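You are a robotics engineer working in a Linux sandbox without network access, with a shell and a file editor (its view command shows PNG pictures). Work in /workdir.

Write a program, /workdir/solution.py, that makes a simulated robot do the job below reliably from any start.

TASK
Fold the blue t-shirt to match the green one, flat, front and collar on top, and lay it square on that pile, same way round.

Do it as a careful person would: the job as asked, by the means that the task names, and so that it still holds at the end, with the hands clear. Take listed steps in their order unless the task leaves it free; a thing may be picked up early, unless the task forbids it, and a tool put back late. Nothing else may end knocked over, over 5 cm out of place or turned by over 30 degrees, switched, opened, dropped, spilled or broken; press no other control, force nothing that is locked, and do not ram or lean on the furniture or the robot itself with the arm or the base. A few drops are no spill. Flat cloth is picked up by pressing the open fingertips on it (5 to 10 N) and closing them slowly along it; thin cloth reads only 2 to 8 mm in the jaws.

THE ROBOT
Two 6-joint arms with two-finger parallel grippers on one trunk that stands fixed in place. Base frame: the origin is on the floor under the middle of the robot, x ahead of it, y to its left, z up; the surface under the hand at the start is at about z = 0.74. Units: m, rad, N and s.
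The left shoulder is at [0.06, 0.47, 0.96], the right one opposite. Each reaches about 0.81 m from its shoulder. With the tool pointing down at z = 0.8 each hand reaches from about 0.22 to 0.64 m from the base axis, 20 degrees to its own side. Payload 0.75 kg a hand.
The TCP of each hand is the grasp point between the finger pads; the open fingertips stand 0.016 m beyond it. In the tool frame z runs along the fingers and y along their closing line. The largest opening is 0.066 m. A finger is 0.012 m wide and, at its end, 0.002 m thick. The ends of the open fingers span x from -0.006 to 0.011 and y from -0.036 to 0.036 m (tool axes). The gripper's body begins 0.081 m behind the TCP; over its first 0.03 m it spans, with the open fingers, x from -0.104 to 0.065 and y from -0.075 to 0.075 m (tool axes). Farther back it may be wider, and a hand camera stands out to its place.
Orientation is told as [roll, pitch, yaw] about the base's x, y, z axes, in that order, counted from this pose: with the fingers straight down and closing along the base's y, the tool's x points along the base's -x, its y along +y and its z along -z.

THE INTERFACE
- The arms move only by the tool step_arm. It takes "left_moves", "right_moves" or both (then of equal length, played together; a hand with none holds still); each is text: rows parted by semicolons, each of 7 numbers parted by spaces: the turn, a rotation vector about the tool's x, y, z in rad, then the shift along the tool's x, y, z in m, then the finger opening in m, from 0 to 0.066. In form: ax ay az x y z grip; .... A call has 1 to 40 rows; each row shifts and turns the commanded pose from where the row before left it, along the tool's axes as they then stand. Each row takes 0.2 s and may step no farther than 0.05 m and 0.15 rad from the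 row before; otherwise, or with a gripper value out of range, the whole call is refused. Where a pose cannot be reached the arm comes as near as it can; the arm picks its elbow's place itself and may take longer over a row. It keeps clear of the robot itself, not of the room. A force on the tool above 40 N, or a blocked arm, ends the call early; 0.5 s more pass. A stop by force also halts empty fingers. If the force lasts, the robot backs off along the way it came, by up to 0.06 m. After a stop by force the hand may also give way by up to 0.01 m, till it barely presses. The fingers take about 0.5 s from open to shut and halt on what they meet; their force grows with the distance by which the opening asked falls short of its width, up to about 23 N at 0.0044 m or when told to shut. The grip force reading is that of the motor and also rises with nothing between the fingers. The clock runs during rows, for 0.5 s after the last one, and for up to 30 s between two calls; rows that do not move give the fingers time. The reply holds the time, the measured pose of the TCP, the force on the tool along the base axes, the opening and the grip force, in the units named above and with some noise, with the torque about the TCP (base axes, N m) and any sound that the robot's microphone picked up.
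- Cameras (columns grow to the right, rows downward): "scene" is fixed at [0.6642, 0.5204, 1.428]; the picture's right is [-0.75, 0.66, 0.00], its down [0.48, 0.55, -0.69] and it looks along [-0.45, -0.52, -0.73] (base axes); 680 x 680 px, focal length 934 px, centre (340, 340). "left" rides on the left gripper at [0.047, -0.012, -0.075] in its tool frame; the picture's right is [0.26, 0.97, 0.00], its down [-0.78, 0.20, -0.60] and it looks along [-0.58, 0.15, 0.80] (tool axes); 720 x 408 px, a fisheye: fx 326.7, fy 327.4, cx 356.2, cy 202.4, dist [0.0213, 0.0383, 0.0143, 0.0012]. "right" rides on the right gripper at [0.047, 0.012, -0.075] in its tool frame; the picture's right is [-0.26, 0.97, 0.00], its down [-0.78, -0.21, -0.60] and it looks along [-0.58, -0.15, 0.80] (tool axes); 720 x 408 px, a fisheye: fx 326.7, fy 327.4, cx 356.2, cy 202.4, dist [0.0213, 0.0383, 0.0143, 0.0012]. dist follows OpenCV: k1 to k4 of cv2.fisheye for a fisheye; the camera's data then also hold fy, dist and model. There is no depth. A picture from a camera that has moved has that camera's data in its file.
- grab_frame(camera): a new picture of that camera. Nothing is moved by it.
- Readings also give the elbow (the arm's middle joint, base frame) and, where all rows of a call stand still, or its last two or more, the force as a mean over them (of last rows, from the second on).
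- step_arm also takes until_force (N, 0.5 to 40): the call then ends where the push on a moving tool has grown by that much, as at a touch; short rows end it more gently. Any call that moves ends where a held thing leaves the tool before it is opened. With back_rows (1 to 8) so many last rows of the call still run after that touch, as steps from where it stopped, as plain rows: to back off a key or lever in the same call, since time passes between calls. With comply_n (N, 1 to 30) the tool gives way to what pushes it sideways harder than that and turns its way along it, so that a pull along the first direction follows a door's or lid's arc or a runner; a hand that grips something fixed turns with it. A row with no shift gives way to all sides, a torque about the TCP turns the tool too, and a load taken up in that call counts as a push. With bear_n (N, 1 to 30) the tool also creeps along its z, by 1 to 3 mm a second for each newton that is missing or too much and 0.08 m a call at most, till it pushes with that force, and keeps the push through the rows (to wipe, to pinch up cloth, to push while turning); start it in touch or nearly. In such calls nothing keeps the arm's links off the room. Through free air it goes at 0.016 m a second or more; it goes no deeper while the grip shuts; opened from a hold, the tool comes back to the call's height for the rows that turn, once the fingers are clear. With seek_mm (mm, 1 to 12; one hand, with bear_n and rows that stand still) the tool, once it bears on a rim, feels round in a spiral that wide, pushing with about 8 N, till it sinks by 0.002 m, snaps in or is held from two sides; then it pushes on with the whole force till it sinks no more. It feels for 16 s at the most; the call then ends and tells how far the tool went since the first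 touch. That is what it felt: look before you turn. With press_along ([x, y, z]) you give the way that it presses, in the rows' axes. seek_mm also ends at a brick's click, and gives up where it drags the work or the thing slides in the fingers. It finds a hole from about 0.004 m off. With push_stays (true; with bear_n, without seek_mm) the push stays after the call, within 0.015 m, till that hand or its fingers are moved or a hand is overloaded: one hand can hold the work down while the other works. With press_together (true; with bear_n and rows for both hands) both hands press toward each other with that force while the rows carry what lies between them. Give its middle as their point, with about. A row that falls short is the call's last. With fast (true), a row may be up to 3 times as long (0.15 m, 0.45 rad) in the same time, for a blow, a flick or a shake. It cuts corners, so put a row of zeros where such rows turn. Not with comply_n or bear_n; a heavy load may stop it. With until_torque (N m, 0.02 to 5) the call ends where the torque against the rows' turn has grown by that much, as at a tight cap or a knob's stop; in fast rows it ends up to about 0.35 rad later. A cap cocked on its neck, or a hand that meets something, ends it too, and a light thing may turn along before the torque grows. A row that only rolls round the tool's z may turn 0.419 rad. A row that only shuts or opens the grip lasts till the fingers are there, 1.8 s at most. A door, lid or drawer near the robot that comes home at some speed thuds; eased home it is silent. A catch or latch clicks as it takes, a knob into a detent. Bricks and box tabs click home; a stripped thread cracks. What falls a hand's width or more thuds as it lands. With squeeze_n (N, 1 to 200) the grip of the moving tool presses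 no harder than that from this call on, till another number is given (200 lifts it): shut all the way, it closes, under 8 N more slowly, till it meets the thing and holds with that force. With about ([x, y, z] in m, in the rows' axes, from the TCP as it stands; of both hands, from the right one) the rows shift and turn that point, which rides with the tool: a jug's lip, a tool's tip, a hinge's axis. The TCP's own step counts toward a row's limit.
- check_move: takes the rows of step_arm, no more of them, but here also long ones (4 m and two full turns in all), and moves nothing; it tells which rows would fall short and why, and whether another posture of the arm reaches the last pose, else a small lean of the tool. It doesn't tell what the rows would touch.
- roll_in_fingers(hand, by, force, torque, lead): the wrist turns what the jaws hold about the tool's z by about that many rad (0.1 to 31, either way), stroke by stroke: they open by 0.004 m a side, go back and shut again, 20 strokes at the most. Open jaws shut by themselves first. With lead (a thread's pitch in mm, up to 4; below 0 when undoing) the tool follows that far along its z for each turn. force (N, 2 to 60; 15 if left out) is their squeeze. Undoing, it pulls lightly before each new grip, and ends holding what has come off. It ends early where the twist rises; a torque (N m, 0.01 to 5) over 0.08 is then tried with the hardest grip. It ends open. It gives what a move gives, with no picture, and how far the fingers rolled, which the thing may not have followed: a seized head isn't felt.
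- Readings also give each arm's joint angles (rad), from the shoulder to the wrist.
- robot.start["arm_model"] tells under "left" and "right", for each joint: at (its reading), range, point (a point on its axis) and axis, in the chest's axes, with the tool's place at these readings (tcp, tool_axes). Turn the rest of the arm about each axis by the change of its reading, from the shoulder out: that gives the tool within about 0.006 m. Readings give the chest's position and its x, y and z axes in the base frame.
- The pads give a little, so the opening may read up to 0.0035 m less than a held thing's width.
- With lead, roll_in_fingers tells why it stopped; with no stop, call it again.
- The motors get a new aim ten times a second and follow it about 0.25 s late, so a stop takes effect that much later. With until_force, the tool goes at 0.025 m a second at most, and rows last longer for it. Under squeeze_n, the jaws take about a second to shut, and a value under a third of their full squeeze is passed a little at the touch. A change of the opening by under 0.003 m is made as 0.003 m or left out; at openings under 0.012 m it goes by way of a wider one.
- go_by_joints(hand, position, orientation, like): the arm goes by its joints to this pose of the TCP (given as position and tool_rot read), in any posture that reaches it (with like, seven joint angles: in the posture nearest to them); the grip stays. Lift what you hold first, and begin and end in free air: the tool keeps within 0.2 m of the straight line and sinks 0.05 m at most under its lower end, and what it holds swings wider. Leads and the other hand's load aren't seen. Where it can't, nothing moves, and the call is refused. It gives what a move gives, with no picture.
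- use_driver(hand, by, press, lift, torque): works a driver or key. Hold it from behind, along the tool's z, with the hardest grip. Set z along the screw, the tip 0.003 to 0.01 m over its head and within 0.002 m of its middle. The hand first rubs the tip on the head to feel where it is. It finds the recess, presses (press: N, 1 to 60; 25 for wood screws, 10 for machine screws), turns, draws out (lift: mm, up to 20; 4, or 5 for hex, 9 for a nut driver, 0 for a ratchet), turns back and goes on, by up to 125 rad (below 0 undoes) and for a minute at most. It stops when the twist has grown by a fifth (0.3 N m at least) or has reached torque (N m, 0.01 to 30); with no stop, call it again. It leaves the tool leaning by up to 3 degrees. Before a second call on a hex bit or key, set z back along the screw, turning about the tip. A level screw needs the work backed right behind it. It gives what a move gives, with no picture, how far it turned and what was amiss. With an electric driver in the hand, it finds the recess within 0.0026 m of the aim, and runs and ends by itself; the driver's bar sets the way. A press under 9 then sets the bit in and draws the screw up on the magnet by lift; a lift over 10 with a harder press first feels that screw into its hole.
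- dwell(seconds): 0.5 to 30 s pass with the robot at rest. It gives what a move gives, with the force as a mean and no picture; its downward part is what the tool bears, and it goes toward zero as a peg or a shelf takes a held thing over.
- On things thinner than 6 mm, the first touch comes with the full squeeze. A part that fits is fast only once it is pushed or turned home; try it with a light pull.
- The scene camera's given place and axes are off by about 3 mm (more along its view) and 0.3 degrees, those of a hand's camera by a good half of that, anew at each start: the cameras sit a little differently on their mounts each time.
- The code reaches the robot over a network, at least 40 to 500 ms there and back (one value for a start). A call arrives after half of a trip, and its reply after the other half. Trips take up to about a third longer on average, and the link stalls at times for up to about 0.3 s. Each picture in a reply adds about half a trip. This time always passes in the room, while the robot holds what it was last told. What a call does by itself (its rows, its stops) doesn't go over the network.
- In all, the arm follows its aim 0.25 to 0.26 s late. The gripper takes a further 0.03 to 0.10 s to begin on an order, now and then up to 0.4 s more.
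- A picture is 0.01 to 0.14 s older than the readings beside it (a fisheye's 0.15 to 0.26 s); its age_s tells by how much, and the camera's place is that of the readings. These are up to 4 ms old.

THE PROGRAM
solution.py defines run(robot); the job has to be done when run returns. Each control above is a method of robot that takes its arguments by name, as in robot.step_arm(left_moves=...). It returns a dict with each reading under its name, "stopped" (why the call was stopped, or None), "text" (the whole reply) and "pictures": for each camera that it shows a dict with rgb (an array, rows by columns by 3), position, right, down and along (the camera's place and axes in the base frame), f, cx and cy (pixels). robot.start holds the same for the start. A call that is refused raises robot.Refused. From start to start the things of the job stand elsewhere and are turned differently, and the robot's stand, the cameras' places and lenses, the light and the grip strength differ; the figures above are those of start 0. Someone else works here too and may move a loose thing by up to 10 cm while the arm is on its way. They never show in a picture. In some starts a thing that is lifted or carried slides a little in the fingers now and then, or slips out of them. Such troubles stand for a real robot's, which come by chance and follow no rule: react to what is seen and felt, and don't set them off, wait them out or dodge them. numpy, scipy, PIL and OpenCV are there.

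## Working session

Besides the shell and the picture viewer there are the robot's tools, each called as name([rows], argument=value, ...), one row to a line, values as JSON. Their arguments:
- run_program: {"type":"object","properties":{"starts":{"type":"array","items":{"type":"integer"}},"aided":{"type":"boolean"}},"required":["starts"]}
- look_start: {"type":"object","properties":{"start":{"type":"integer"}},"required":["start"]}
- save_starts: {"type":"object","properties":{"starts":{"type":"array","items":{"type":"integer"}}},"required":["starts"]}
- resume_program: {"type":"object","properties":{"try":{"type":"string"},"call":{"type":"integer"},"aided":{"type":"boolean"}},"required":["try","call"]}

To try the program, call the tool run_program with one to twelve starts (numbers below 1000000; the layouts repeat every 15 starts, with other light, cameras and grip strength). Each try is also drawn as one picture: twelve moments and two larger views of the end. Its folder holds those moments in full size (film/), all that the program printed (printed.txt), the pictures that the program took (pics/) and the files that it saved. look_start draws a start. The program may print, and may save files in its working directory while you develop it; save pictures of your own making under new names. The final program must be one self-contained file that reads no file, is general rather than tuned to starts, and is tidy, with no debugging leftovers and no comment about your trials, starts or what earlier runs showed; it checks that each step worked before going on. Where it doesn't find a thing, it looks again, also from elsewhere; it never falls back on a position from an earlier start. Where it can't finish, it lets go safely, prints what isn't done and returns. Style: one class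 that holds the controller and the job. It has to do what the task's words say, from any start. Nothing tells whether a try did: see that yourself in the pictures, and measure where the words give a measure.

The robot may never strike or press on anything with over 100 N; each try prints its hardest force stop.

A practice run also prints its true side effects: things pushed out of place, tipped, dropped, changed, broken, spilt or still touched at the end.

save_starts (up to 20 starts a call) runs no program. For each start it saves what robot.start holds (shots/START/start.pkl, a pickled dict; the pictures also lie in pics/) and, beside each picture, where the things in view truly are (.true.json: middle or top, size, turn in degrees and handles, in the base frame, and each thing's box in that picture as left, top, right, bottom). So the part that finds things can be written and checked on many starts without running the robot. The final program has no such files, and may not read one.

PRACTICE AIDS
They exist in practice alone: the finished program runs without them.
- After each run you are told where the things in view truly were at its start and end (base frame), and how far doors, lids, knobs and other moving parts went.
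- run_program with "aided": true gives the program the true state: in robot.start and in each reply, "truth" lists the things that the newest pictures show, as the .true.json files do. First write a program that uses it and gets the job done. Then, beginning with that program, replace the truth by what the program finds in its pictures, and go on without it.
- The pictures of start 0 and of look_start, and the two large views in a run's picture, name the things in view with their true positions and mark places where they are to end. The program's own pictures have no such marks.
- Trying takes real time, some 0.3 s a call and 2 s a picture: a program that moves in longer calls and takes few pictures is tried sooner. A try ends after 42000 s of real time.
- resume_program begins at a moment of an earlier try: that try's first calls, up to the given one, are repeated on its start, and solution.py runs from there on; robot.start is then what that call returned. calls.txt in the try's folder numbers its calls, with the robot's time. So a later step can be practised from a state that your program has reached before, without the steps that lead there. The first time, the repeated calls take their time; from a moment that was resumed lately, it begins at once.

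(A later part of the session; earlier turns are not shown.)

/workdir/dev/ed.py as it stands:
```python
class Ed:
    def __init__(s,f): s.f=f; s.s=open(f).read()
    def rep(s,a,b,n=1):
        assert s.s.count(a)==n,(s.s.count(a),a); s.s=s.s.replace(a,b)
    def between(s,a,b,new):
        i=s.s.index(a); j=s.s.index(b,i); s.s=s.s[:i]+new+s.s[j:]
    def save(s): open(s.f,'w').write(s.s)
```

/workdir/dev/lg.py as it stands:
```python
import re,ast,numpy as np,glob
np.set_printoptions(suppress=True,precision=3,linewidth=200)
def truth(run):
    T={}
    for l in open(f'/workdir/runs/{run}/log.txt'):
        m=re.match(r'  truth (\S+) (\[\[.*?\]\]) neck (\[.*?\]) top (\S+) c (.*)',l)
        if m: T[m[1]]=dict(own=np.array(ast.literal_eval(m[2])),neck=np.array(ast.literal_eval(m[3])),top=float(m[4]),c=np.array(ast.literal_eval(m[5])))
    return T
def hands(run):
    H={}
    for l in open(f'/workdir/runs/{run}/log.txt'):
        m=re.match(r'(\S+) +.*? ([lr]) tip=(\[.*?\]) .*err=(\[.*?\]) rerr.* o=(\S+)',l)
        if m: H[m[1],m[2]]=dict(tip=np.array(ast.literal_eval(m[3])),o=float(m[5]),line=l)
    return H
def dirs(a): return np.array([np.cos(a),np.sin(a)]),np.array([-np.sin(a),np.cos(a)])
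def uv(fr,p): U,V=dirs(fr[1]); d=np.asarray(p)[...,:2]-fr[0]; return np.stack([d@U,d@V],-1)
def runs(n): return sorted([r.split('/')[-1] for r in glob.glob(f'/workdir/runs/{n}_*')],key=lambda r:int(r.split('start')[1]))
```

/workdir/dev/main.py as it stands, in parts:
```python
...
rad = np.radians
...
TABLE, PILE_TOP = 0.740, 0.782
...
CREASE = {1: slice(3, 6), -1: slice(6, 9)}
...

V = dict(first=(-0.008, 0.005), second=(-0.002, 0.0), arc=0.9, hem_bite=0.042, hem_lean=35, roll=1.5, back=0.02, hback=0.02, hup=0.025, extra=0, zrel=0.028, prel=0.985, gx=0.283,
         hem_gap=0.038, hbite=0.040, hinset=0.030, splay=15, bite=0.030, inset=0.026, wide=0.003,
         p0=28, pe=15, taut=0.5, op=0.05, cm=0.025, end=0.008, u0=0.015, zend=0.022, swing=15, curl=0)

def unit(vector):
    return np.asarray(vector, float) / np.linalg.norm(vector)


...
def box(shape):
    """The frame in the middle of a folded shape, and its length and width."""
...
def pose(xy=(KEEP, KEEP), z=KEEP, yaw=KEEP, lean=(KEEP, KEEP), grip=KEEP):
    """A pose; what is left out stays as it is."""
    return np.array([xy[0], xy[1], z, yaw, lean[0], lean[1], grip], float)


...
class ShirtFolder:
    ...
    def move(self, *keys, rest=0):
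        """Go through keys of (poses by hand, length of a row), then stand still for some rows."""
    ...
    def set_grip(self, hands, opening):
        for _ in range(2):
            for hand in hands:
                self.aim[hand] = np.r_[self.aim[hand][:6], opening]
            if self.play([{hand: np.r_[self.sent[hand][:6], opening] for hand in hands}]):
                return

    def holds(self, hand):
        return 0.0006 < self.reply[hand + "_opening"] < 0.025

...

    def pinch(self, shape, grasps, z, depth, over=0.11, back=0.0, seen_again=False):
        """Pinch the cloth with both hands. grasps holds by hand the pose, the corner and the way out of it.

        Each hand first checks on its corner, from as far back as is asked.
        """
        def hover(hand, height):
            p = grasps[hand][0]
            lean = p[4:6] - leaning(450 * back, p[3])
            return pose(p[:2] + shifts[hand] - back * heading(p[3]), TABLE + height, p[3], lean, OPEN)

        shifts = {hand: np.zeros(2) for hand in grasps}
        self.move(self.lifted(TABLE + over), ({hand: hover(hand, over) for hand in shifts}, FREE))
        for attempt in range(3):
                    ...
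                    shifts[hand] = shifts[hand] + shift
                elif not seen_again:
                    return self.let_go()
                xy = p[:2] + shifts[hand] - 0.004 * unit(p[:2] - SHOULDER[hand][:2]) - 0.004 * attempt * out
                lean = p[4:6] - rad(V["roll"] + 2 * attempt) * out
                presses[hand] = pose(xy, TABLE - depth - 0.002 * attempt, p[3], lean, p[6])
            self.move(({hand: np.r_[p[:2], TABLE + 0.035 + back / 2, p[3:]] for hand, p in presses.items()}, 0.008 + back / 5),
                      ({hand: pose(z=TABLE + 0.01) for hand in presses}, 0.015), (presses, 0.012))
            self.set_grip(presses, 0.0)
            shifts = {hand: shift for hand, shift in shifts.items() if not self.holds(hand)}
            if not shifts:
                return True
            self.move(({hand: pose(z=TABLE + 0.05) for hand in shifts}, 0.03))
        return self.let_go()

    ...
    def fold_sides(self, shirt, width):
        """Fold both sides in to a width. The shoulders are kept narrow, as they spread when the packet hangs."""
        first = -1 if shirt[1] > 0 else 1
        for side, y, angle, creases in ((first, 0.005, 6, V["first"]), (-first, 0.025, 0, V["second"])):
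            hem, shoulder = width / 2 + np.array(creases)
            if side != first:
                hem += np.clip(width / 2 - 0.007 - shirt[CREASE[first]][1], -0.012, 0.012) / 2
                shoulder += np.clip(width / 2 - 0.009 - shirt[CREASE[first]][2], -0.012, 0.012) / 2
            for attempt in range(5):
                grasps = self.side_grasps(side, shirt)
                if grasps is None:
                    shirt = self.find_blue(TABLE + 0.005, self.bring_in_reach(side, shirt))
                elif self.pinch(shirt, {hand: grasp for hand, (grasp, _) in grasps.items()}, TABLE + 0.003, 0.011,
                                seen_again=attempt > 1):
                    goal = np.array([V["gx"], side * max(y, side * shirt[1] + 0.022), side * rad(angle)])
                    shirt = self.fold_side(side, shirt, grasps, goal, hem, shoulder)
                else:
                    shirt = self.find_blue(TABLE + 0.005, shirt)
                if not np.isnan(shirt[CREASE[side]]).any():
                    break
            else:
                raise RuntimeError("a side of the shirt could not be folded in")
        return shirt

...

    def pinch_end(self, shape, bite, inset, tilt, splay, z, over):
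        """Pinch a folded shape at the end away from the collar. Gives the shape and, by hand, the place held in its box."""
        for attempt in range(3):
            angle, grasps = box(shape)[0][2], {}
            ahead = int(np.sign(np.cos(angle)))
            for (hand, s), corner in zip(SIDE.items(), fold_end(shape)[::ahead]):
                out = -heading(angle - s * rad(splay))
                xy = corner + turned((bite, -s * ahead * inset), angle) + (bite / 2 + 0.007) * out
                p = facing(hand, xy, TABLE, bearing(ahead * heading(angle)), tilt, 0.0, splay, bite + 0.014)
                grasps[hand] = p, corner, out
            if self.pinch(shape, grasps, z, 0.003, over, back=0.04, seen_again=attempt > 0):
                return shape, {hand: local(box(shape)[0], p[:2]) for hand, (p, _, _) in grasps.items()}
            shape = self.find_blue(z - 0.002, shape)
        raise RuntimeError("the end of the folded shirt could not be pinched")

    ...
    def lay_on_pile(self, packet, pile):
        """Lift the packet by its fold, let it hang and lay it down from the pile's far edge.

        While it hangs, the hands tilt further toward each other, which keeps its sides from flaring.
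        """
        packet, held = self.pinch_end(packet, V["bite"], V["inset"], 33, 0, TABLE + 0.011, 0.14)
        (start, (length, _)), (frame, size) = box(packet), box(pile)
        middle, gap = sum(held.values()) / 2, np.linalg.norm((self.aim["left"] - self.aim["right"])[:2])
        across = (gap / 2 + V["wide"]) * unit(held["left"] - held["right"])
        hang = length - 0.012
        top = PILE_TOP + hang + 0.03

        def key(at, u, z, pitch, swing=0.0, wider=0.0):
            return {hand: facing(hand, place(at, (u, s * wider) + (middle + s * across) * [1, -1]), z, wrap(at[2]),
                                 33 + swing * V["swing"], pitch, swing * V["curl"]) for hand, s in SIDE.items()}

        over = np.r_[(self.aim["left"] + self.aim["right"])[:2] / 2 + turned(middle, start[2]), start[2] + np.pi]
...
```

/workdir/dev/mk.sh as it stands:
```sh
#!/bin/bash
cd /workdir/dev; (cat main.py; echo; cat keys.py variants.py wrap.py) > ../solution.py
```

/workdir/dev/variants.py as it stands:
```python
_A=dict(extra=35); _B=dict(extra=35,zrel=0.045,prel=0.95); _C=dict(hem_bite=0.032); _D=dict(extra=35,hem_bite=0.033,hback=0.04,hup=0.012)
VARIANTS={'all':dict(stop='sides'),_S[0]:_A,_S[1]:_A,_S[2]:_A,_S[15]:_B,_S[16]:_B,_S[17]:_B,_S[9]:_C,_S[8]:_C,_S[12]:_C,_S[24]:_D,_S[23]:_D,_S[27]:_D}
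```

View /tmp/a.png

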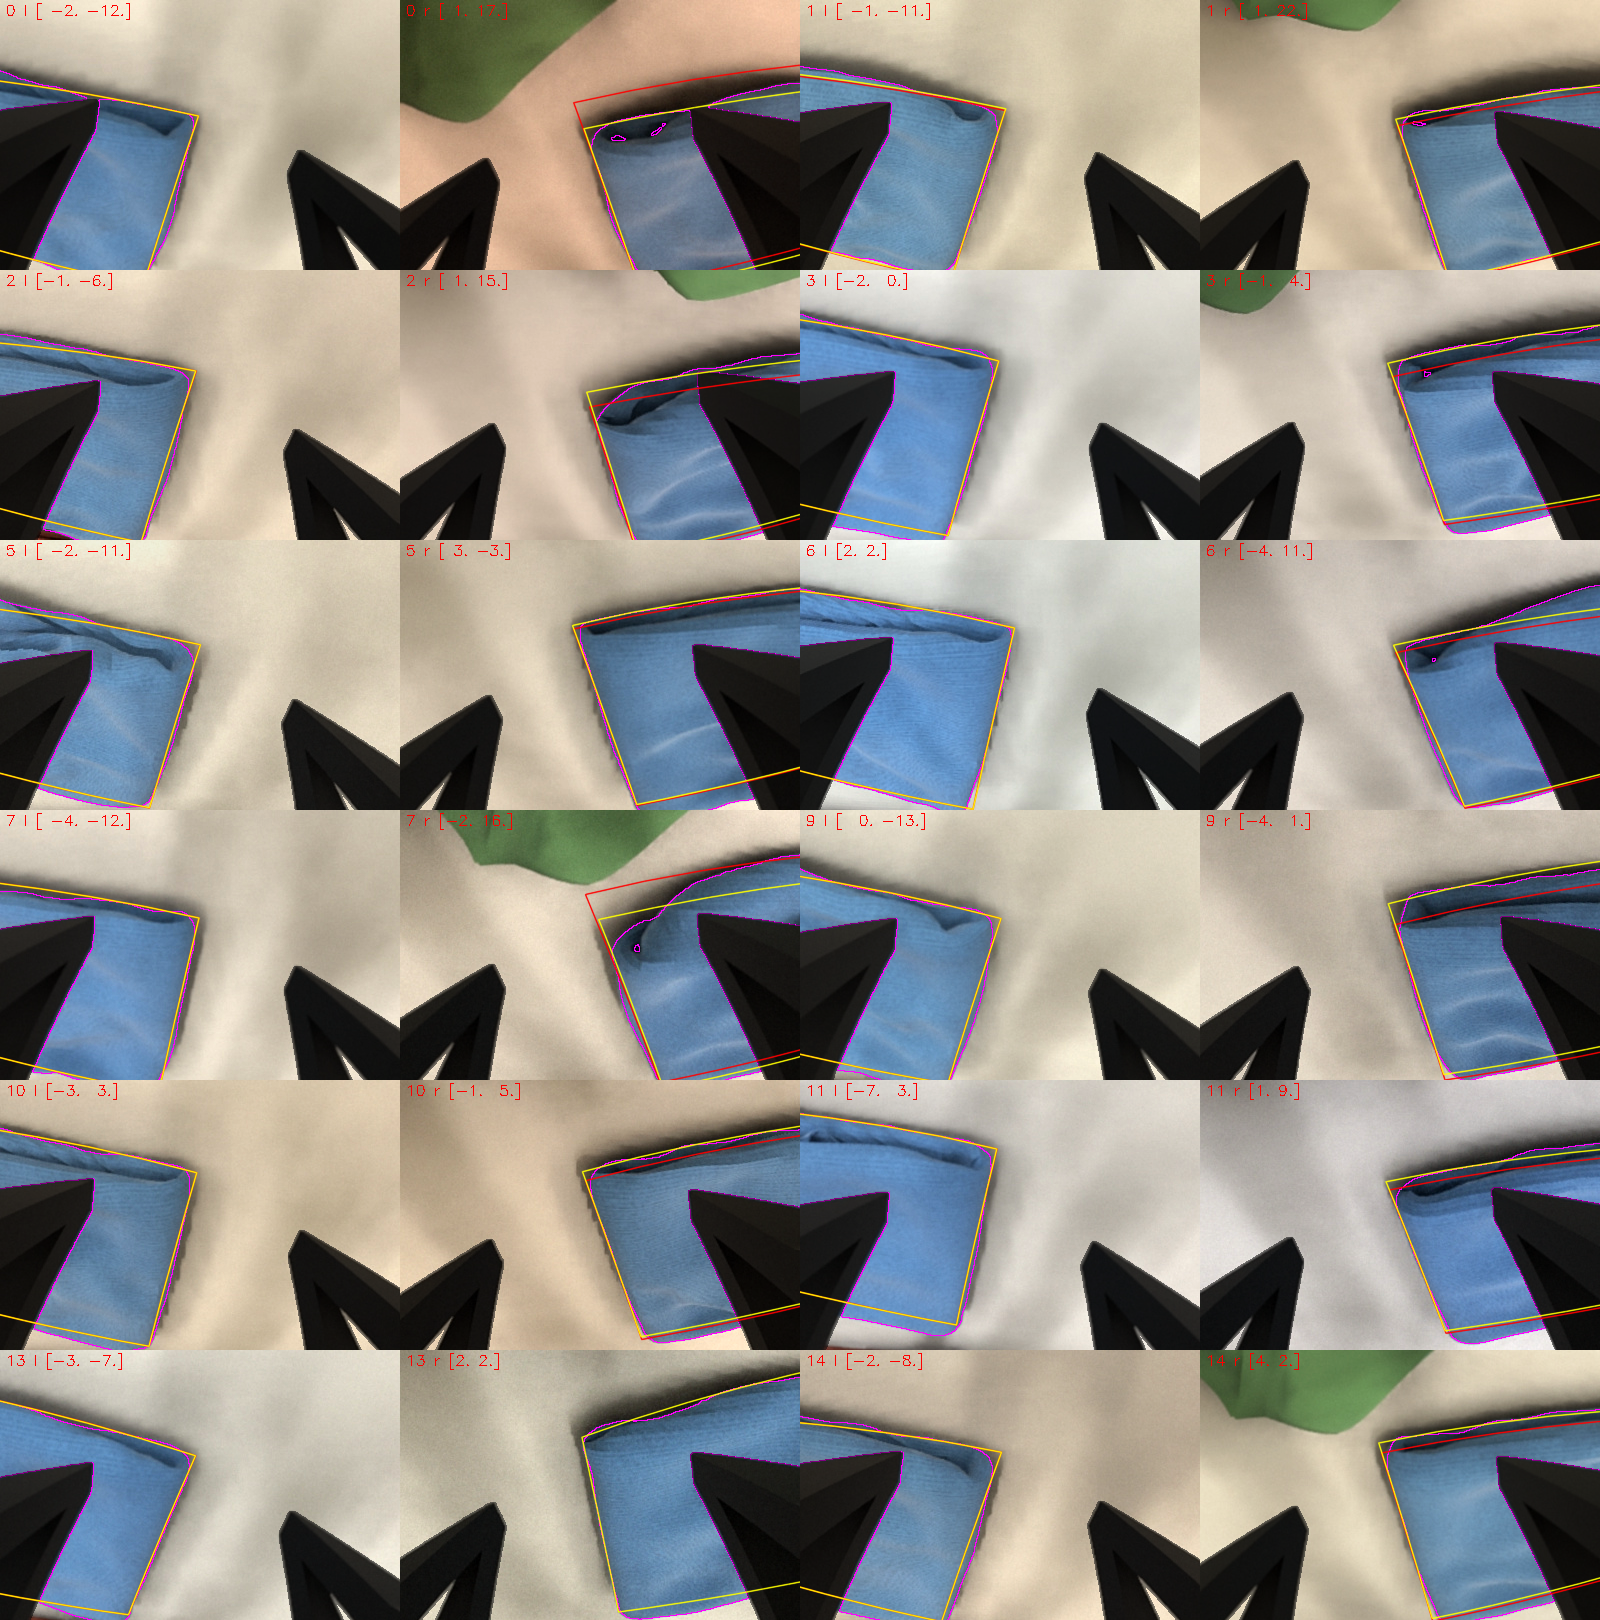

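```bash
cd /workdir/dev; export PYTHONPATH=.:$PYTHONPATH; python3 recv.py 018 R,L,H | awk '{printf "%s | ", $0; if (NR%3==0) print ""}'; grep -h "^  Tpress\|^  Tshut" /workdir/runs/018_start*/log.txt | cut -c1-170 | head -60
```

```text
0 R left [ 0. -2.] [ 0. -2.] | 0 R right [ 2. -7.] [ 2. -7.] | 0 L left [-1.  4.] [-1.  4.] | 
0 L right [ 9. -8.] [ 9. -8.] | 0 H left [ 4. -1.] [ 4. -1.] | 0 H right [0. 0.] [0. 0.] | 
1 R left [-7. -2.] [-7. -2.] | 1 R right [ 6. -7.] [ 6. -7.] | 1 L left [-2.  6.] [-2.  6.] | 
1 L right [12. -4.] [12. -4.] | 1 H left [  3. -11.] [  3. -11.] | 1 H right [-2. -0.] [-1. -2.] | 
2 R left [-1.  1.] [-1.  1.] | 2 R right [-0. -2.] [-0. -2.] | 2 L left [3. 8.] [3. 8.] | 
2 L right [1. 1.] [1. 1.] | 2 H left [-1. -8.] [-1. -8.] | 2 H right [3. 4.] [3. 2.] | 
3 R left [-1. -6.] [-1. -6.] | 3 R right [  4. -10.] [  4. -10.] | 3 L left [-4.  5.] [-4.  5.] | 
3 L right [ 3. -5.] [ 3. -5.] | 3 H left [ 2. -5.] [ 2. -5.] | 3 H right [ 2. -2.] [ 2. -2.] | 
5 L left [4. 3.] [4. 2.] | 5 L right [10. -0.] [10. -0.] | 5 R left [-1.  6.] [-1.  6.] | 
5 R right [ 5. -7.] [ 5. -7.] | 5 H left [2. 1.] [2. 1.] | 5 H right [6. 9.] [6. 8.] | 
6 R left [-1. -4.] [-1. -4.] | 6 R right [  2. -10.] [  2. -10.] | 6 L left [-2.  6.] [-2.  6.] | 
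6 L right [  3. -11.] [  3. -11.] | 6 H left [ 5. -4.] [ 5. -4.] | 6 H right [ 4. -1.] [ 4. -2.] | 
7 R left [3. 1.] [3. 1.] | 7 R right [ 4. -5.] [ 4. -5.] | 7 L left [1. 5.] [1. 5.] | 
7 L right [ 6. -6.] [ 6. -6.] | 7 H left [ 2. -7.] [ 2. -7.] | 7 H right [ 3. -5.] [ 3. -5.] | 
9 R left [ 4. -3.] [ 4. -3.] | 9 R right [ 1. -3.] [ 1. -3.] | 9 L left [4. 8.] [4. 8.] | 
9 L right [ 7. -6.] [ 7. -6.] | 9 H left [ 4. -2.] [ 4. -2.] | 9 H right [1. 0.] [ 1. -1.] | 
10 R left [-1. -6.] [-1. -6.] | 10 R right [ -2. -10.] [ -2. -10.] | 10 L left [-3.  2.] [-3.  2.] | 
10 L right [ 3. -5.] [ 3. -5.] | 10 H left [ 3. -6.] [ 3. -6.] | 10 H right [-4. -4.] [-4. -5.] | 
11 R left [-5. -6.] [-5. -6.] | 11 R right [-2. -7.] [-2. -7.] | 11 L left [-2.  3.] [-2.  3.] | 
11 L right [8. 3.] [8. 3.] | 11 H left [ -4. -11.] [ -4. -11.] | 11 H right [-1. -0.] [-1. -1.] | 
13 R left [ 1. -0.] [ 1. -0.] | 13 R right [ 2. -4.] [ 2. -4.] | 13 L left [3. 8.] [3. 8.] | 
13 L right [ 3. -1.] [ 3. -1.] | 13 H left [-2. -1.] [-2. -1.] | 13 H right [0. 1.] [ 0. -0.] | 
14 R left [ 5. -1.] [ 5. -1.] | 14 R right [ 5. -7.] [ 5. -7.] | 14 L left [ 4. 10.] [ 4. 10.] | 
14 L right [ 9. -9.] [ 9. -9.] | 14 H left [ 6. -4.] [ 6. -4.] | 14 H right [2. 0.] [2. 4.] | 
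  Tpress     c=130 t=166.1 w=1874 l tip=[0.471, 0.189, 0.753] rot=[-91, -2, -35] err=[3, -4, 16] F=[-5.7, 3.3, 16.6] o=0.0447
  Tpress     c=130 t=166.1 w=1874 r tip=[0.465, 0.034, 0.747] rot=[89, 0, 34] err=[-1, 3, 10] F=[-3.0, -3.2, 6.2] o=0.044
  Tshut      c=133 t=168.1 w=1945 l tip=[0.474, 0.188, 0.752] rot=[-91, -1, -35] err=[6, -4, 15] F=[-1.9, 2.5, 15.4] o=0.0077
  Tshut      c=133 t=168.1 w=1945 r tip=[0.468, 0.033, 0.747] rot=[88, 0, 34] err=[2, 1, 10] F=[-4.6, -5.1, 5.7] o=0.0032
  Tpress     c=143 t=204.4 w=1975 l tip=[0.47, 0.138, 0.746] rot=[-93, -3, -33] err=[0, -2, 9] F=[-3.4, 2.1, 7.2] o=0.0437
  Tpress     c=143 t=204.4 w=1975 r tip=[0.47, 0.019, 0.753] rot=[86, 1, 34] err=[2, 3, 16] F=[-6.0, -6.6, 8.0] o=0.0442
  Tshut      c=146 t=206.7 w=2066 l tip=[0.471, 0.137, 0.747] rot=[-93, -3, -34] err=[1, -3, 10] F=[-4.8, 1.9, 6.5] o=0.0055
  Tshut      c=146 t=206.7 w=2066 r tip=[0.47, 0.021, 0.753] rot=[87, 1, 34] err=[3, 4, 16] F=[-3.8, -3.0, 6.1] o=0.0065
  Tpress     c=135 t=170.1 w=1858 l tip=[0.471, 0.156, 0.745] rot=[-92, -2, -33] err=[4, 0, 8] F=[-5.0, 3.3, 9.7] o=0.0444
  Tpress     c=135 t=170.1 w=1858 r tip=[0.468, 0.038, 0.752] rot=[88, 0, 34] err=[-1, 6, 15] F=[-5.7, -6.7, 7.3] o=0.0445
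  Tshut      c=138 t=172.1 w=1921 l tip=[0.471, 0.155, 0.745] rot=[-92, -2, -33] err=[4, -1, 8] F=[-4.6, 1.7, 8.5] o=0.0051
  Tshut      c=138 t=172.1 w=1921 r tip=[0.471, 0.039, 0.752] rot=[88, 0, 35] err=[2, 7, 15] F=[1.6, 1.4, 5.3] o=0.006
  Tpress     c=142 t=213.9 w=2523 l tip=[0.46, 0.167, 0.75] rot=[-90, -1, -34] err=[-2, -5, 13] F=[-4.3, 1.8, 3.0] o=0.0445
  Tpress     c=142 t=213.9 w=2523 r tip=[0.481, 0.066, 0.755] rot=[92, 1, 36] err=[0, 5, 18] F=[-6.9, -6.8, 7.9] o=0.0441
  Tshut      c=145 t=216.3 w=2598 l tip=[0.463, 0.168, 0.749] rot=[-89, 0, -34] err=[1, -5, 12] F=[-3.2, 1.7, 3.9] o=0.0061
  Tshut      c=145 t=216.3 w=2598 r tip=[0.482, 0.068, 0.755] rot=[92, 1, 37] err=[1, 7, 18] F=[-6.7, -4.9, 7.7] o=0.0072
  Tpress     c=147 t=222.5 w=2438 l tip=[0.477, 0.154, 0.749] rot=[-92, -3, -33] err=[1, 0, 12] F=[-4.8, 2.9, 11.5] o=0.0442
  Tpress     c=147 t=222.5 w=2438 r tip=[0.465, 0.034, 0.754] rot=[87, 0, 34] err=[1, 6, 17] F=[-6.3, -6.1, 10.6] o=0.0442
  Tshut      c=150 t=225.4 w=2530 l tip=[0.479, 0.153, 0.749] rot=[-93, -2, -34] err=[4, -1, 12] F=[-1.2, 2.1, 9.0] o=0.0056
  Tshut      c=150 t=225.4 w=2530 r tip=[0.467, 0.035, 0.755] rot=[87, 1, 35] err=[3, 8, 18] F=[-0.3, 2.0, 8.7] o=0.006
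  Tpress     c=135 t=197.5 w=2307 l tip=[0.479, 0.139, 0.755] rot=[-96, -4, -34] err=[2, -5, 18] F=[-4.4, 3.6, 13.5] o=0.0447
  Tpress     c=135 t=197.5 w=2307 r tip=[0.467, 0.015, 0.754] rot=[84, 3, 34] err=[3, 4, 17] F=[-5.4, -4.4, 8.4] o=0.0438
  Tshut      c=138 t=199.7 w=2404 l tip=[0.481, 0.137, 0.755] rot=[-96, -4, -34] err=[4, -6, 18] F=[-5.9, 1.7, 13.2] o=0.0058
  Tshut      c=138 t=199.7 w=2404 r tip=[0.469, 0.017, 0.755] rot=[84, 3, 34] err=[4, 6, 18] F=[-4.0, -2.8, 8.5] o=0.0064
  Tpress     c=129 t=184.0 w=2217 l tip=[0.478, 0.162, 0.751] rot=[-86, 1, -34] err=[3, -2, 14] F=[-5.2, 4.3, 10.1] o=0.044
  Tpress     c=129 t=184.0 w=2217 r tip=[0.488, 0.044, 0.754] rot=[93, -2, 34] err=[4, 5, 17] F=[-7.6, -7.2, 9.5] o=0.0444
  Tshut      c=132 t=186.2 w=2313 l tip=[0.483, 0.162, 0.751] rot=[-86, 2, -34] err=[7, -2, 14] F=[-3.1, 2.0, 7.6] o=0.0026
  Tshut      c=132 t=186.2 w=2313 r tip=[0.489, 0.045, 0.754] rot=[94, -2, 35] err=[5, 6, 17] F=[0.8, 0.8, 6.7] o=0.0059
  Tpress     c=135 t=179.7 w=1922 l tip=[0.469, 0.194, 0.748] rot=[-89, -1, -33] err=[3, -4, 11] F=[-5.0, 3.1, 10.9] o=0.0442
  Tpress     c=135 t=179.7 w=1922 r tip=[0.472, 0.08, 0.757] rot=[90, 1, 38] err=[0, 8, 20] F=[-2.5, -3.8, 7.4] o=0.0442
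  Tshut      c=138 t=185.7 w=2153 l tip=[0.471, 0.193, 0.749] rot=[-90, 0, -34] err=[5, -4, 12] F=[-3.3, 1.1, 8.7] o=0.0062
  Tshut      c=138 t=185.7 w=2153 r tip=[0.472, 0.081, 0.757] rot=[90, 1, 38] err=[0, 8, 20] F=[-3.8, -3.2, 8.0] o=0.0058
  Tpress     c=149 t=215.8 w=2197 l tip=[0.475, 0.137, 0.75] rot=[-94, -3, -34] err=[2, -4, 13] F=[-2.1, 2.2, 9.2] o=0.0438
  Tpress     c=149 t=215.8 w=2197 r tip=[0.473, 0.015, 0.753] rot=[86, 1, 34] err=[1, 6, 16] F=[-4.9, -5.1, 9.2] o=0.0444
  Tshut      c=152 t=217.6 w=2279 l tip=[0.475, 0.137, 0.75] rot=[-94, -3, -34] err=[2, -4, 13] F=[-4.5, 1.6, 7.3] o=0.0058
  Tshut      c=152 t=217.6 w=2279 r tip=[0.475, 0.016, 0.753] rot=[86, 2, 34] err=[3, 7, 16] F=[-3.6, -3.4, 11.9] o=0.0055
  Tpress     c=135 t=260.1 w=3075 l tip=[0.465, 0.161, 0.749] rot=[-90, -1, -34] err=[2, -3, 12] F=[-2.3, 2.2, 9.2] o=0.0441
  Tpress     c=135 t=260.1 w=3075 r tip=[0.477, 0.036, 0.752] rot=[90, -1, 34] err=[1, 4, 15] F=[-7.3, -6.4, 9.9] o=0.0444
  Tshut      c=138 t=263.1 w=3147 l tip=[0.466, 0.161, 0.748] rot=[-90, 0, -34] err=[3, -3, 11] F=[-2.5, 1.1, 7.7] o=0.0056
  Tshut      c=138 t=263.1 w=3147 r tip=[0.479, 0.038, 0.754] rot=[91, -1, 34] err=[3, 6, 17] F=[-1.0, 0.2, 7.5] o=0.0059
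  Tpress     c=135 t=180.1 w=1932 l tip=[0.477, 0.144, 0.753] rot=[-94, -4, -34] err=[4, -5, 16] F=[-4.8, 3.6, 14.2] o=0.0444
  Tpress     c=135 t=180.1 w=1932 r tip=[0.477, -0.007, 0.747] rot=[85, 1, 34] err=[0, 3, 10] F=[-4.3, -3.4, 6.7] o=0.044
  Tshut      c=138 t=182.0 w=1999 l tip=[0.479, 0.142, 0.754] rot=[-94, -3, -34] err=[6, -6, 17] F=[-4.4, 2.6, 13.2] o=0.0067
  Tshut      c=138 t=182.0 w=1999 r tip=[0.478, -0.006, 0.748] rot=[85, 2, 34] err=[1, 4, 11] F=[-4.0, -3.0, 5.2] o=0.0022
  Tpress     c=132 t=160.9 w=1846 l tip=[0.477, 0.141, 0.753] rot=[-82, 4, -34] err=[3, -5, 16] F=[-6.7, 4.0, 13.8] o=0.0445
  Tpress     c=132 t=160.9 w=1846 r tip=[0.489, 0.032, 0.75] rot=[98, -5, 35] err=[0, 6, 13] F=[-7.9, -6.4, 8.0] o=0.0442
  Tshut      c=135 t=162.8 w=1922 l tip=[0.479, 0.139, 0.753] rot=[-82, 4, -34] err=[4, -7, 16] F=[-3.7, 2.3, 13.0] o=0.0064
  Tshut      c=135 t=162.8 w=1922 r tip=[0.49, 0.034, 0.75] rot=[99, -5, 35] err=[1, 7, 13] F=[1.4, 0.2, 6.3] o=0.0062
```

```bash
cd /workdir/dev; export PYTHONPATH=.:$PYTHONPATH; python3 score.py 018; cat fin.py; python3 fin.py 018
```

```text
  0 len  241 wid sh  208 fold  178 | edges far  +19 near   -7 L   +7 R  +17 | neck v  -8 ang -5.4 skew  +8 hem u  -66  -54 v +127 -100 top  33 open 0.33 | pile   8  +5 t=209.8 ['SHORT H']
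  1 len  237 wid sh  143 fold  170 | edges far  +13 near   -5 L   +3 R   -2 | neck v  +5 ang +8.7 skew  -4 hem u  -58  -37 v  +74  -51 top  43 open 0.29 | pile   8  +4 t=272.4 
  2 len  228 wid sh  234 fold  171 | edges far  +12 near  -14 L  +30 R  +15 | neck v -27 ang +2.2 skew  +6 hem u  -38  -31 v  +99  -78 top  38 open 0.32 | pile   4  -3 t=233.7 
  3 len  232 wid sh  180 fold  175 | edges far   +6 near   -3 L   -5 R   +1 | neck v -12 ang -1.9 skew  +8 hem u  -33  -32 v  +73 -102 top  37 open 0.3 | pile  32  +7 t=272.6 
  5 len  224 wid sh  181 fold  171 | edges far   +7 near  -12 L   -5 R   -3 | neck v +10 ang -0.0 skew  -1 hem u  -37  -26 v +104  -54 top  41 open 0.3 | pile   3  +3 t=297.2 
  6 len  239 wid sh  171 fold  150 | edges far   -1 near  +11 L   +6 R  -12 | neck v  +2 ang +5.8 skew  +5 hem u  -49  -56 v  +41  -61 top  40 open 0.28 | pile   9  +0 t=327.3 
  7 len  238 wid sh  193 fold  191 | edges far  +25 near  -16 L  +22 R  -18 | neck v +19 ang -0.5 skew  +9 hem u  -42  -52 v +100  -88 top  31 open 0.33 | pile  13  -1 t=227.9 
  9 len  235 wid sh  173 fold  162 | edges far   +1 near   +5 L   +6 R  -12 | neck v +20 ang +4.3 skew -14 hem u  -28  -24 v  +72  -72 top  33 open 0.29 | pile   8  +1 t=203.4 
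 10 len  223 wid sh  178 fold  173 | edges far  +13 near  -19 L   -0 R   -3 | neck v  -5 ang +3.1 skew  +3 hem u  -18  -15 v  +51  -80 top  32 open 0.27 | pile   8  -5 t=213.5 
 11 len  248 wid sh  168 fold  151 | edges far  +14 near   +6 L   +1 R  -13 | neck v  -2 ang +4.4 skew -13 hem u  -69  -43 v  +41  -29 top  44 open 0.28 | pile  13  -3 t=269.4 ['SHORT pre']
 13 len  227 wid sh  175 fold  163 | edges far   -4 near   +2 L   -0 R  -14 | neck v +16 ang +1.6 skew  -9 hem u  -28   -5 v  +66  -54 top  35 open 0.28 | pile   8  +1 t=276.7 
 14 len  243 wid sh  189 fold  168 | edges far  +10 near   +4 L  +15 R   -0 | neck v +14 ang +6.9 skew -18 hem u  -42  -34 v +117  -89 top  35 open 0.32 | pile   4  -1 t=249.1 
import sys
from show import *
from lg import runs
ims=[]
for r in runs(sys.argv[1]):
    ii=fitidx(r,['T']) or fitidx(r,['W','H'])
    if ii: ims.append(single(r,ii[-1],1,(0.16,0.16),0.0009))
tile(ims,4)
```

View /tmp/a.png

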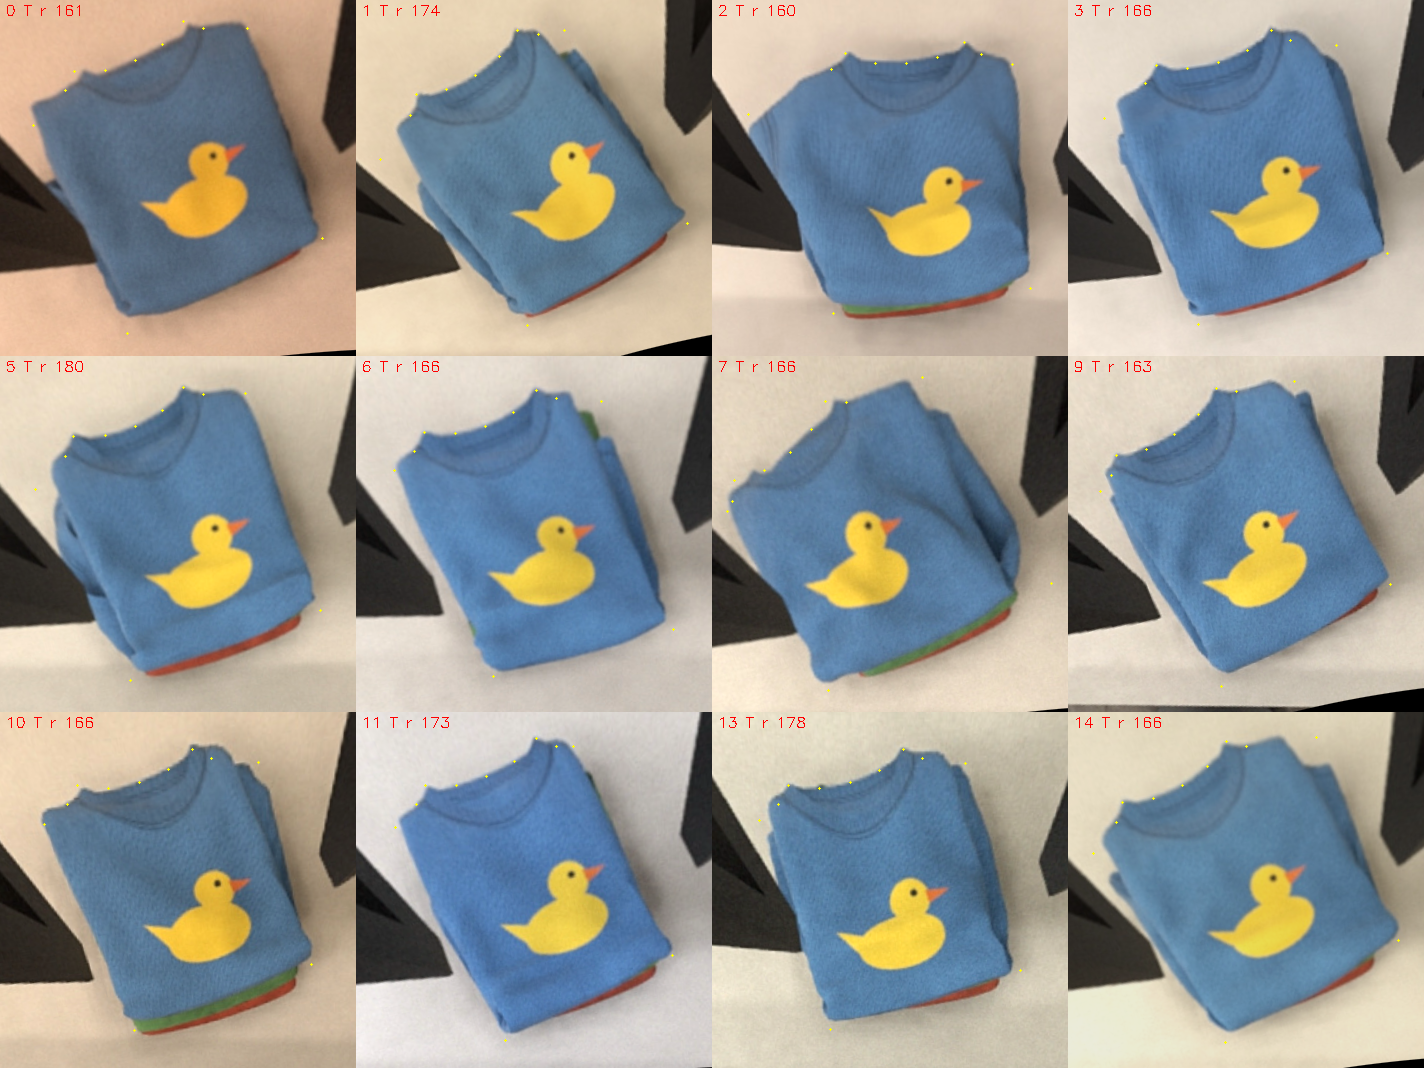

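```bash
cd /workdir/dev; export PYTHONPATH=.:$PYTHONPATH; cat > e2.py <<'EOF'
from ed import Ed
e=Ed('main.py')
e.between('V = dict(','\n\ndef unit(','''V = dict(first=(-0.011, 0.011), second=(-0.004, 0.004), arc=0.9, hem_bite=0.033, hem_lean=35, roll=1.5, back=0.02, hback=0.04, hup=0.012, extra=35, zrel=0.028, prel=0.985, gx=0.283,
         hem_gap=0.038, hbite=0.040, hinset=0.030, splay=15, bite=0.032, inset=0.030, wide=0.003,
         p0=28, pe=15, taut=0.5, op=0.05, cm=0.025, end=0.005, u0=0.026, zend=0.022, swing=20, curl=-12, bias=-2.5, thick=0.0042)
''')
e.rep("width / 2 - 0.007 - shirt[CREASE[first]][1]","width / 2 - 0.009 - shirt[CREASE[first]][1]")
e.rep("width / 2 - 0.009 - shirt[CREASE[first]][2]","width / 2 - 0.002 - shirt[CREASE[first]][2]")
e.rep('''    def holds(self, hand):
        return 0.0006 < self.reply[hand + "_opening"] < 0.025''','''    def holds(self, hand, thickness=0.0):
        return max(thickness, 0.0006) < self.reply[hand + "_opening"] < 0.025''')
e.rep("def pinch(self, shape, grasps, z, depth, over=0.11, back=0.0, seen_again=False):","def pinch(self, shape, grasps, z, depth, over=0.11, back=0.0, thickness=0.0, seen_again=False):")
e.rep('''        Each hand first checks on its corner, from as far back as is asked.
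''','''        Each hand first checks on its corner, from as far back as is asked. It tries again, with a
        deeper bite, if it holds less than the thickness of all the layers.
''')
e.rep('''            self.set_grip(presses, 0.0)
            shifts = {hand: shift for hand, shift in shifts.items() if not self.holds(hand)}
            if not shifts:
                return True
            self.move(''','''            hard = [hand for hand in presses if np.linalg.norm(self.reply[hand + "_ft_force"]) > 18]
            if hard:
                self.move(({hand: pose(z=self.aim[hand][2] + 0.004) for hand in hard}, 0.01))
            self.set_grip(presses, 0.0)
            shifts = {hand: shift for hand, shift in shifts.items() if not self.holds(hand, thickness * (attempt < 2))}
            if not shifts:
                return True
            self.set_grip(shifts, 0.03)
            self.move(''')
e.rep("def pinch_end(self, shape, bite, inset, tilt, splay, z, over):","def pinch_end(self, shape, bite, inset, tilt, splay, z, over, thickness=0.0):")
e.rep("over, back=0.04, seen_again=attempt > 0)","over, 0.04, thickness, attempt > 0)")
e.rep('33, 0, TABLE + 0.011, 0.14)','33, 0, TABLE + 0.011, 0.14, V["thick"])')
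e.rep('''        (start, (length, _)), (frame, size) = box(packet), box(pile)
''','''        (start, (length, _)), (frame, size) = box(packet), box(pile)
        frame[2] += rad(V["bias"])
''')
e.save()
EOF
python3 e2.py; echo "VARIANTS={}" > variants.py; ./mk.sh; cat dry.sh; time ./dry.sh "0 1 2 4 8 12" "3 5 6 7 9 14" 2>&1 | tail -40
```

```text
#!/bin/bash
# dry.sh "starts A" "starts B"
mkdir -p /tmp/f1 /tmp/f2; rm -f /tmp/f?/*
(cd /tmp/f1; timeout 570 python /workdir/dev/fake2.py $1 > out.txt 2>&1 & cd /tmp/f2; timeout 570 python /workdir/dev/fake2.py $2 > out.txt 2>&1; wait)
cat /tmp/f?/out.txt | cut -c1-200; grep -hE "Not done|Traceback|SHORT" /tmp/f?/log.txt
0 time 223 cpu 7
1 time 292 cpu 10
!! 2 t=197.0 jump right [ 0.261 -0.258  0.877] [  31.  -11.  150.   60.   26. -111.]
2 time 225 cpu 8
!! 4 t=194.8 jump right [ 0.256 -0.251  0.871] [  33.   -9.  149.   58.   27. -117.]
4 time 222 cpu 7
!! 8 t=27.1 low right [ 0.619 -0.002  0.759] 0.744
!! 8 t=27.5 reach right [ 0.615 -0.001  0.739] 0.023 [ 40.  70.  56.  -3. -15. -13.]
!! 8 t=113.2 hands 0.039 [0.462 0.103 0.752] [0.407 0.001 0.764]
!! 8 t=129.5 hands 0.04 [0.405 0.155 0.754] [0.337 0.063 0.765]
!! 8 t=206.9 jump right [ 0.274 -0.263  0.874] [  28.   -8.  146.   54.   31. -118.]
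8 time 234 cpu 7
12 time 223 cpu 7
3 time 235 cpu 8
5 time 247 cpu 9
!! 6 t=192.3 jump left [0.468 0.085 1.038] [ 40.  10. 101.  49.  14. -89.]
6 time 230 cpu 9
7 time 235 cpu 9
!! 9 t=184.4 jump left [0.46  0.067 1.034] [ 42.  11. 100.  48.  14. -84.]
9 time 222 cpu 7
14 time 233 cpu 7
real	0m51.152s
user	1m38.282s
sys	0m0.742s
```

```bash
cd /workdir/dev; for k in 0 1 2 3 5 6 7 9 10 11 13 14; do echo -n "$k "; head -1 ../runs/018_start$k/log.txt | grep -o "'hem_bite': [0-9.]*\|'u0'.*" | tr '\n' ' '; echo; done; grep -n "jump" fake2.py
```

```text
0 'hem_bite': 0.042 'u0': 0.015, 'zend': 0.022, 'swing': 10, 'curl': 0} 
1 'hem_bite': 0.042 'u0': 0.015, 'zend': 0.022, 'swing': 20, 'curl': 0} 
2 'hem_bite': 0.042 'u0': 0.015, 'zend': 0.022, 'swing': 10, 'curl': 12} 
3 'hem_bite': 0.042 'u0': 0.015, 'zend': 0.022, 'swing': 20, 'curl': 12} 
5 'hem_bite': 0.042 'u0': 0.035, 'zend': 0.022, 'swing': 10, 'curl': 0} 
6 'hem_bite': 0.042 'u0': 0.035, 'zend': 0.022, 'swing': 20, 'curl': 0} 
7 'hem_bite': 0.042 'u0': 0.035, 'zend': 0.022, 'swing': 10, 'curl': 12} 
9 'hem_bite': 0.042 'u0': 0.035, 'zend': 0.022, 'swing': 20, 'curl': 12} 
10 'hem_bite': 0.042 'u0': 0.015, 'zend': 0.022, 'swing': 0, 'curl': 0} 
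11 'hem_bite': 0.042 'u0': 0.015, 'zend': 0.022, 'swing': 20, 'curl': 0} 
13 'hem_bite': 0.042 'u0': 0.015, 'zend': 0.022, 'swing': 15, 'curl': -12} 
14 'hem_bite': 0.042 'u0': 0.025, 'zend': 0.022, 'swing': 15, 'curl': 22} 
```

```bash
cd /workdir/dev; sed -i 's/swing=20, curl=-12/swing=17, curl=-12/' main.py; ./mk.sh; ./dry.sh "6 3" "9 5" | tail
```

```text
6 time 230 cpu 8
3 time 235 cpu 7
9 time 222 cpu 7
5 time 247 cpu 8
```

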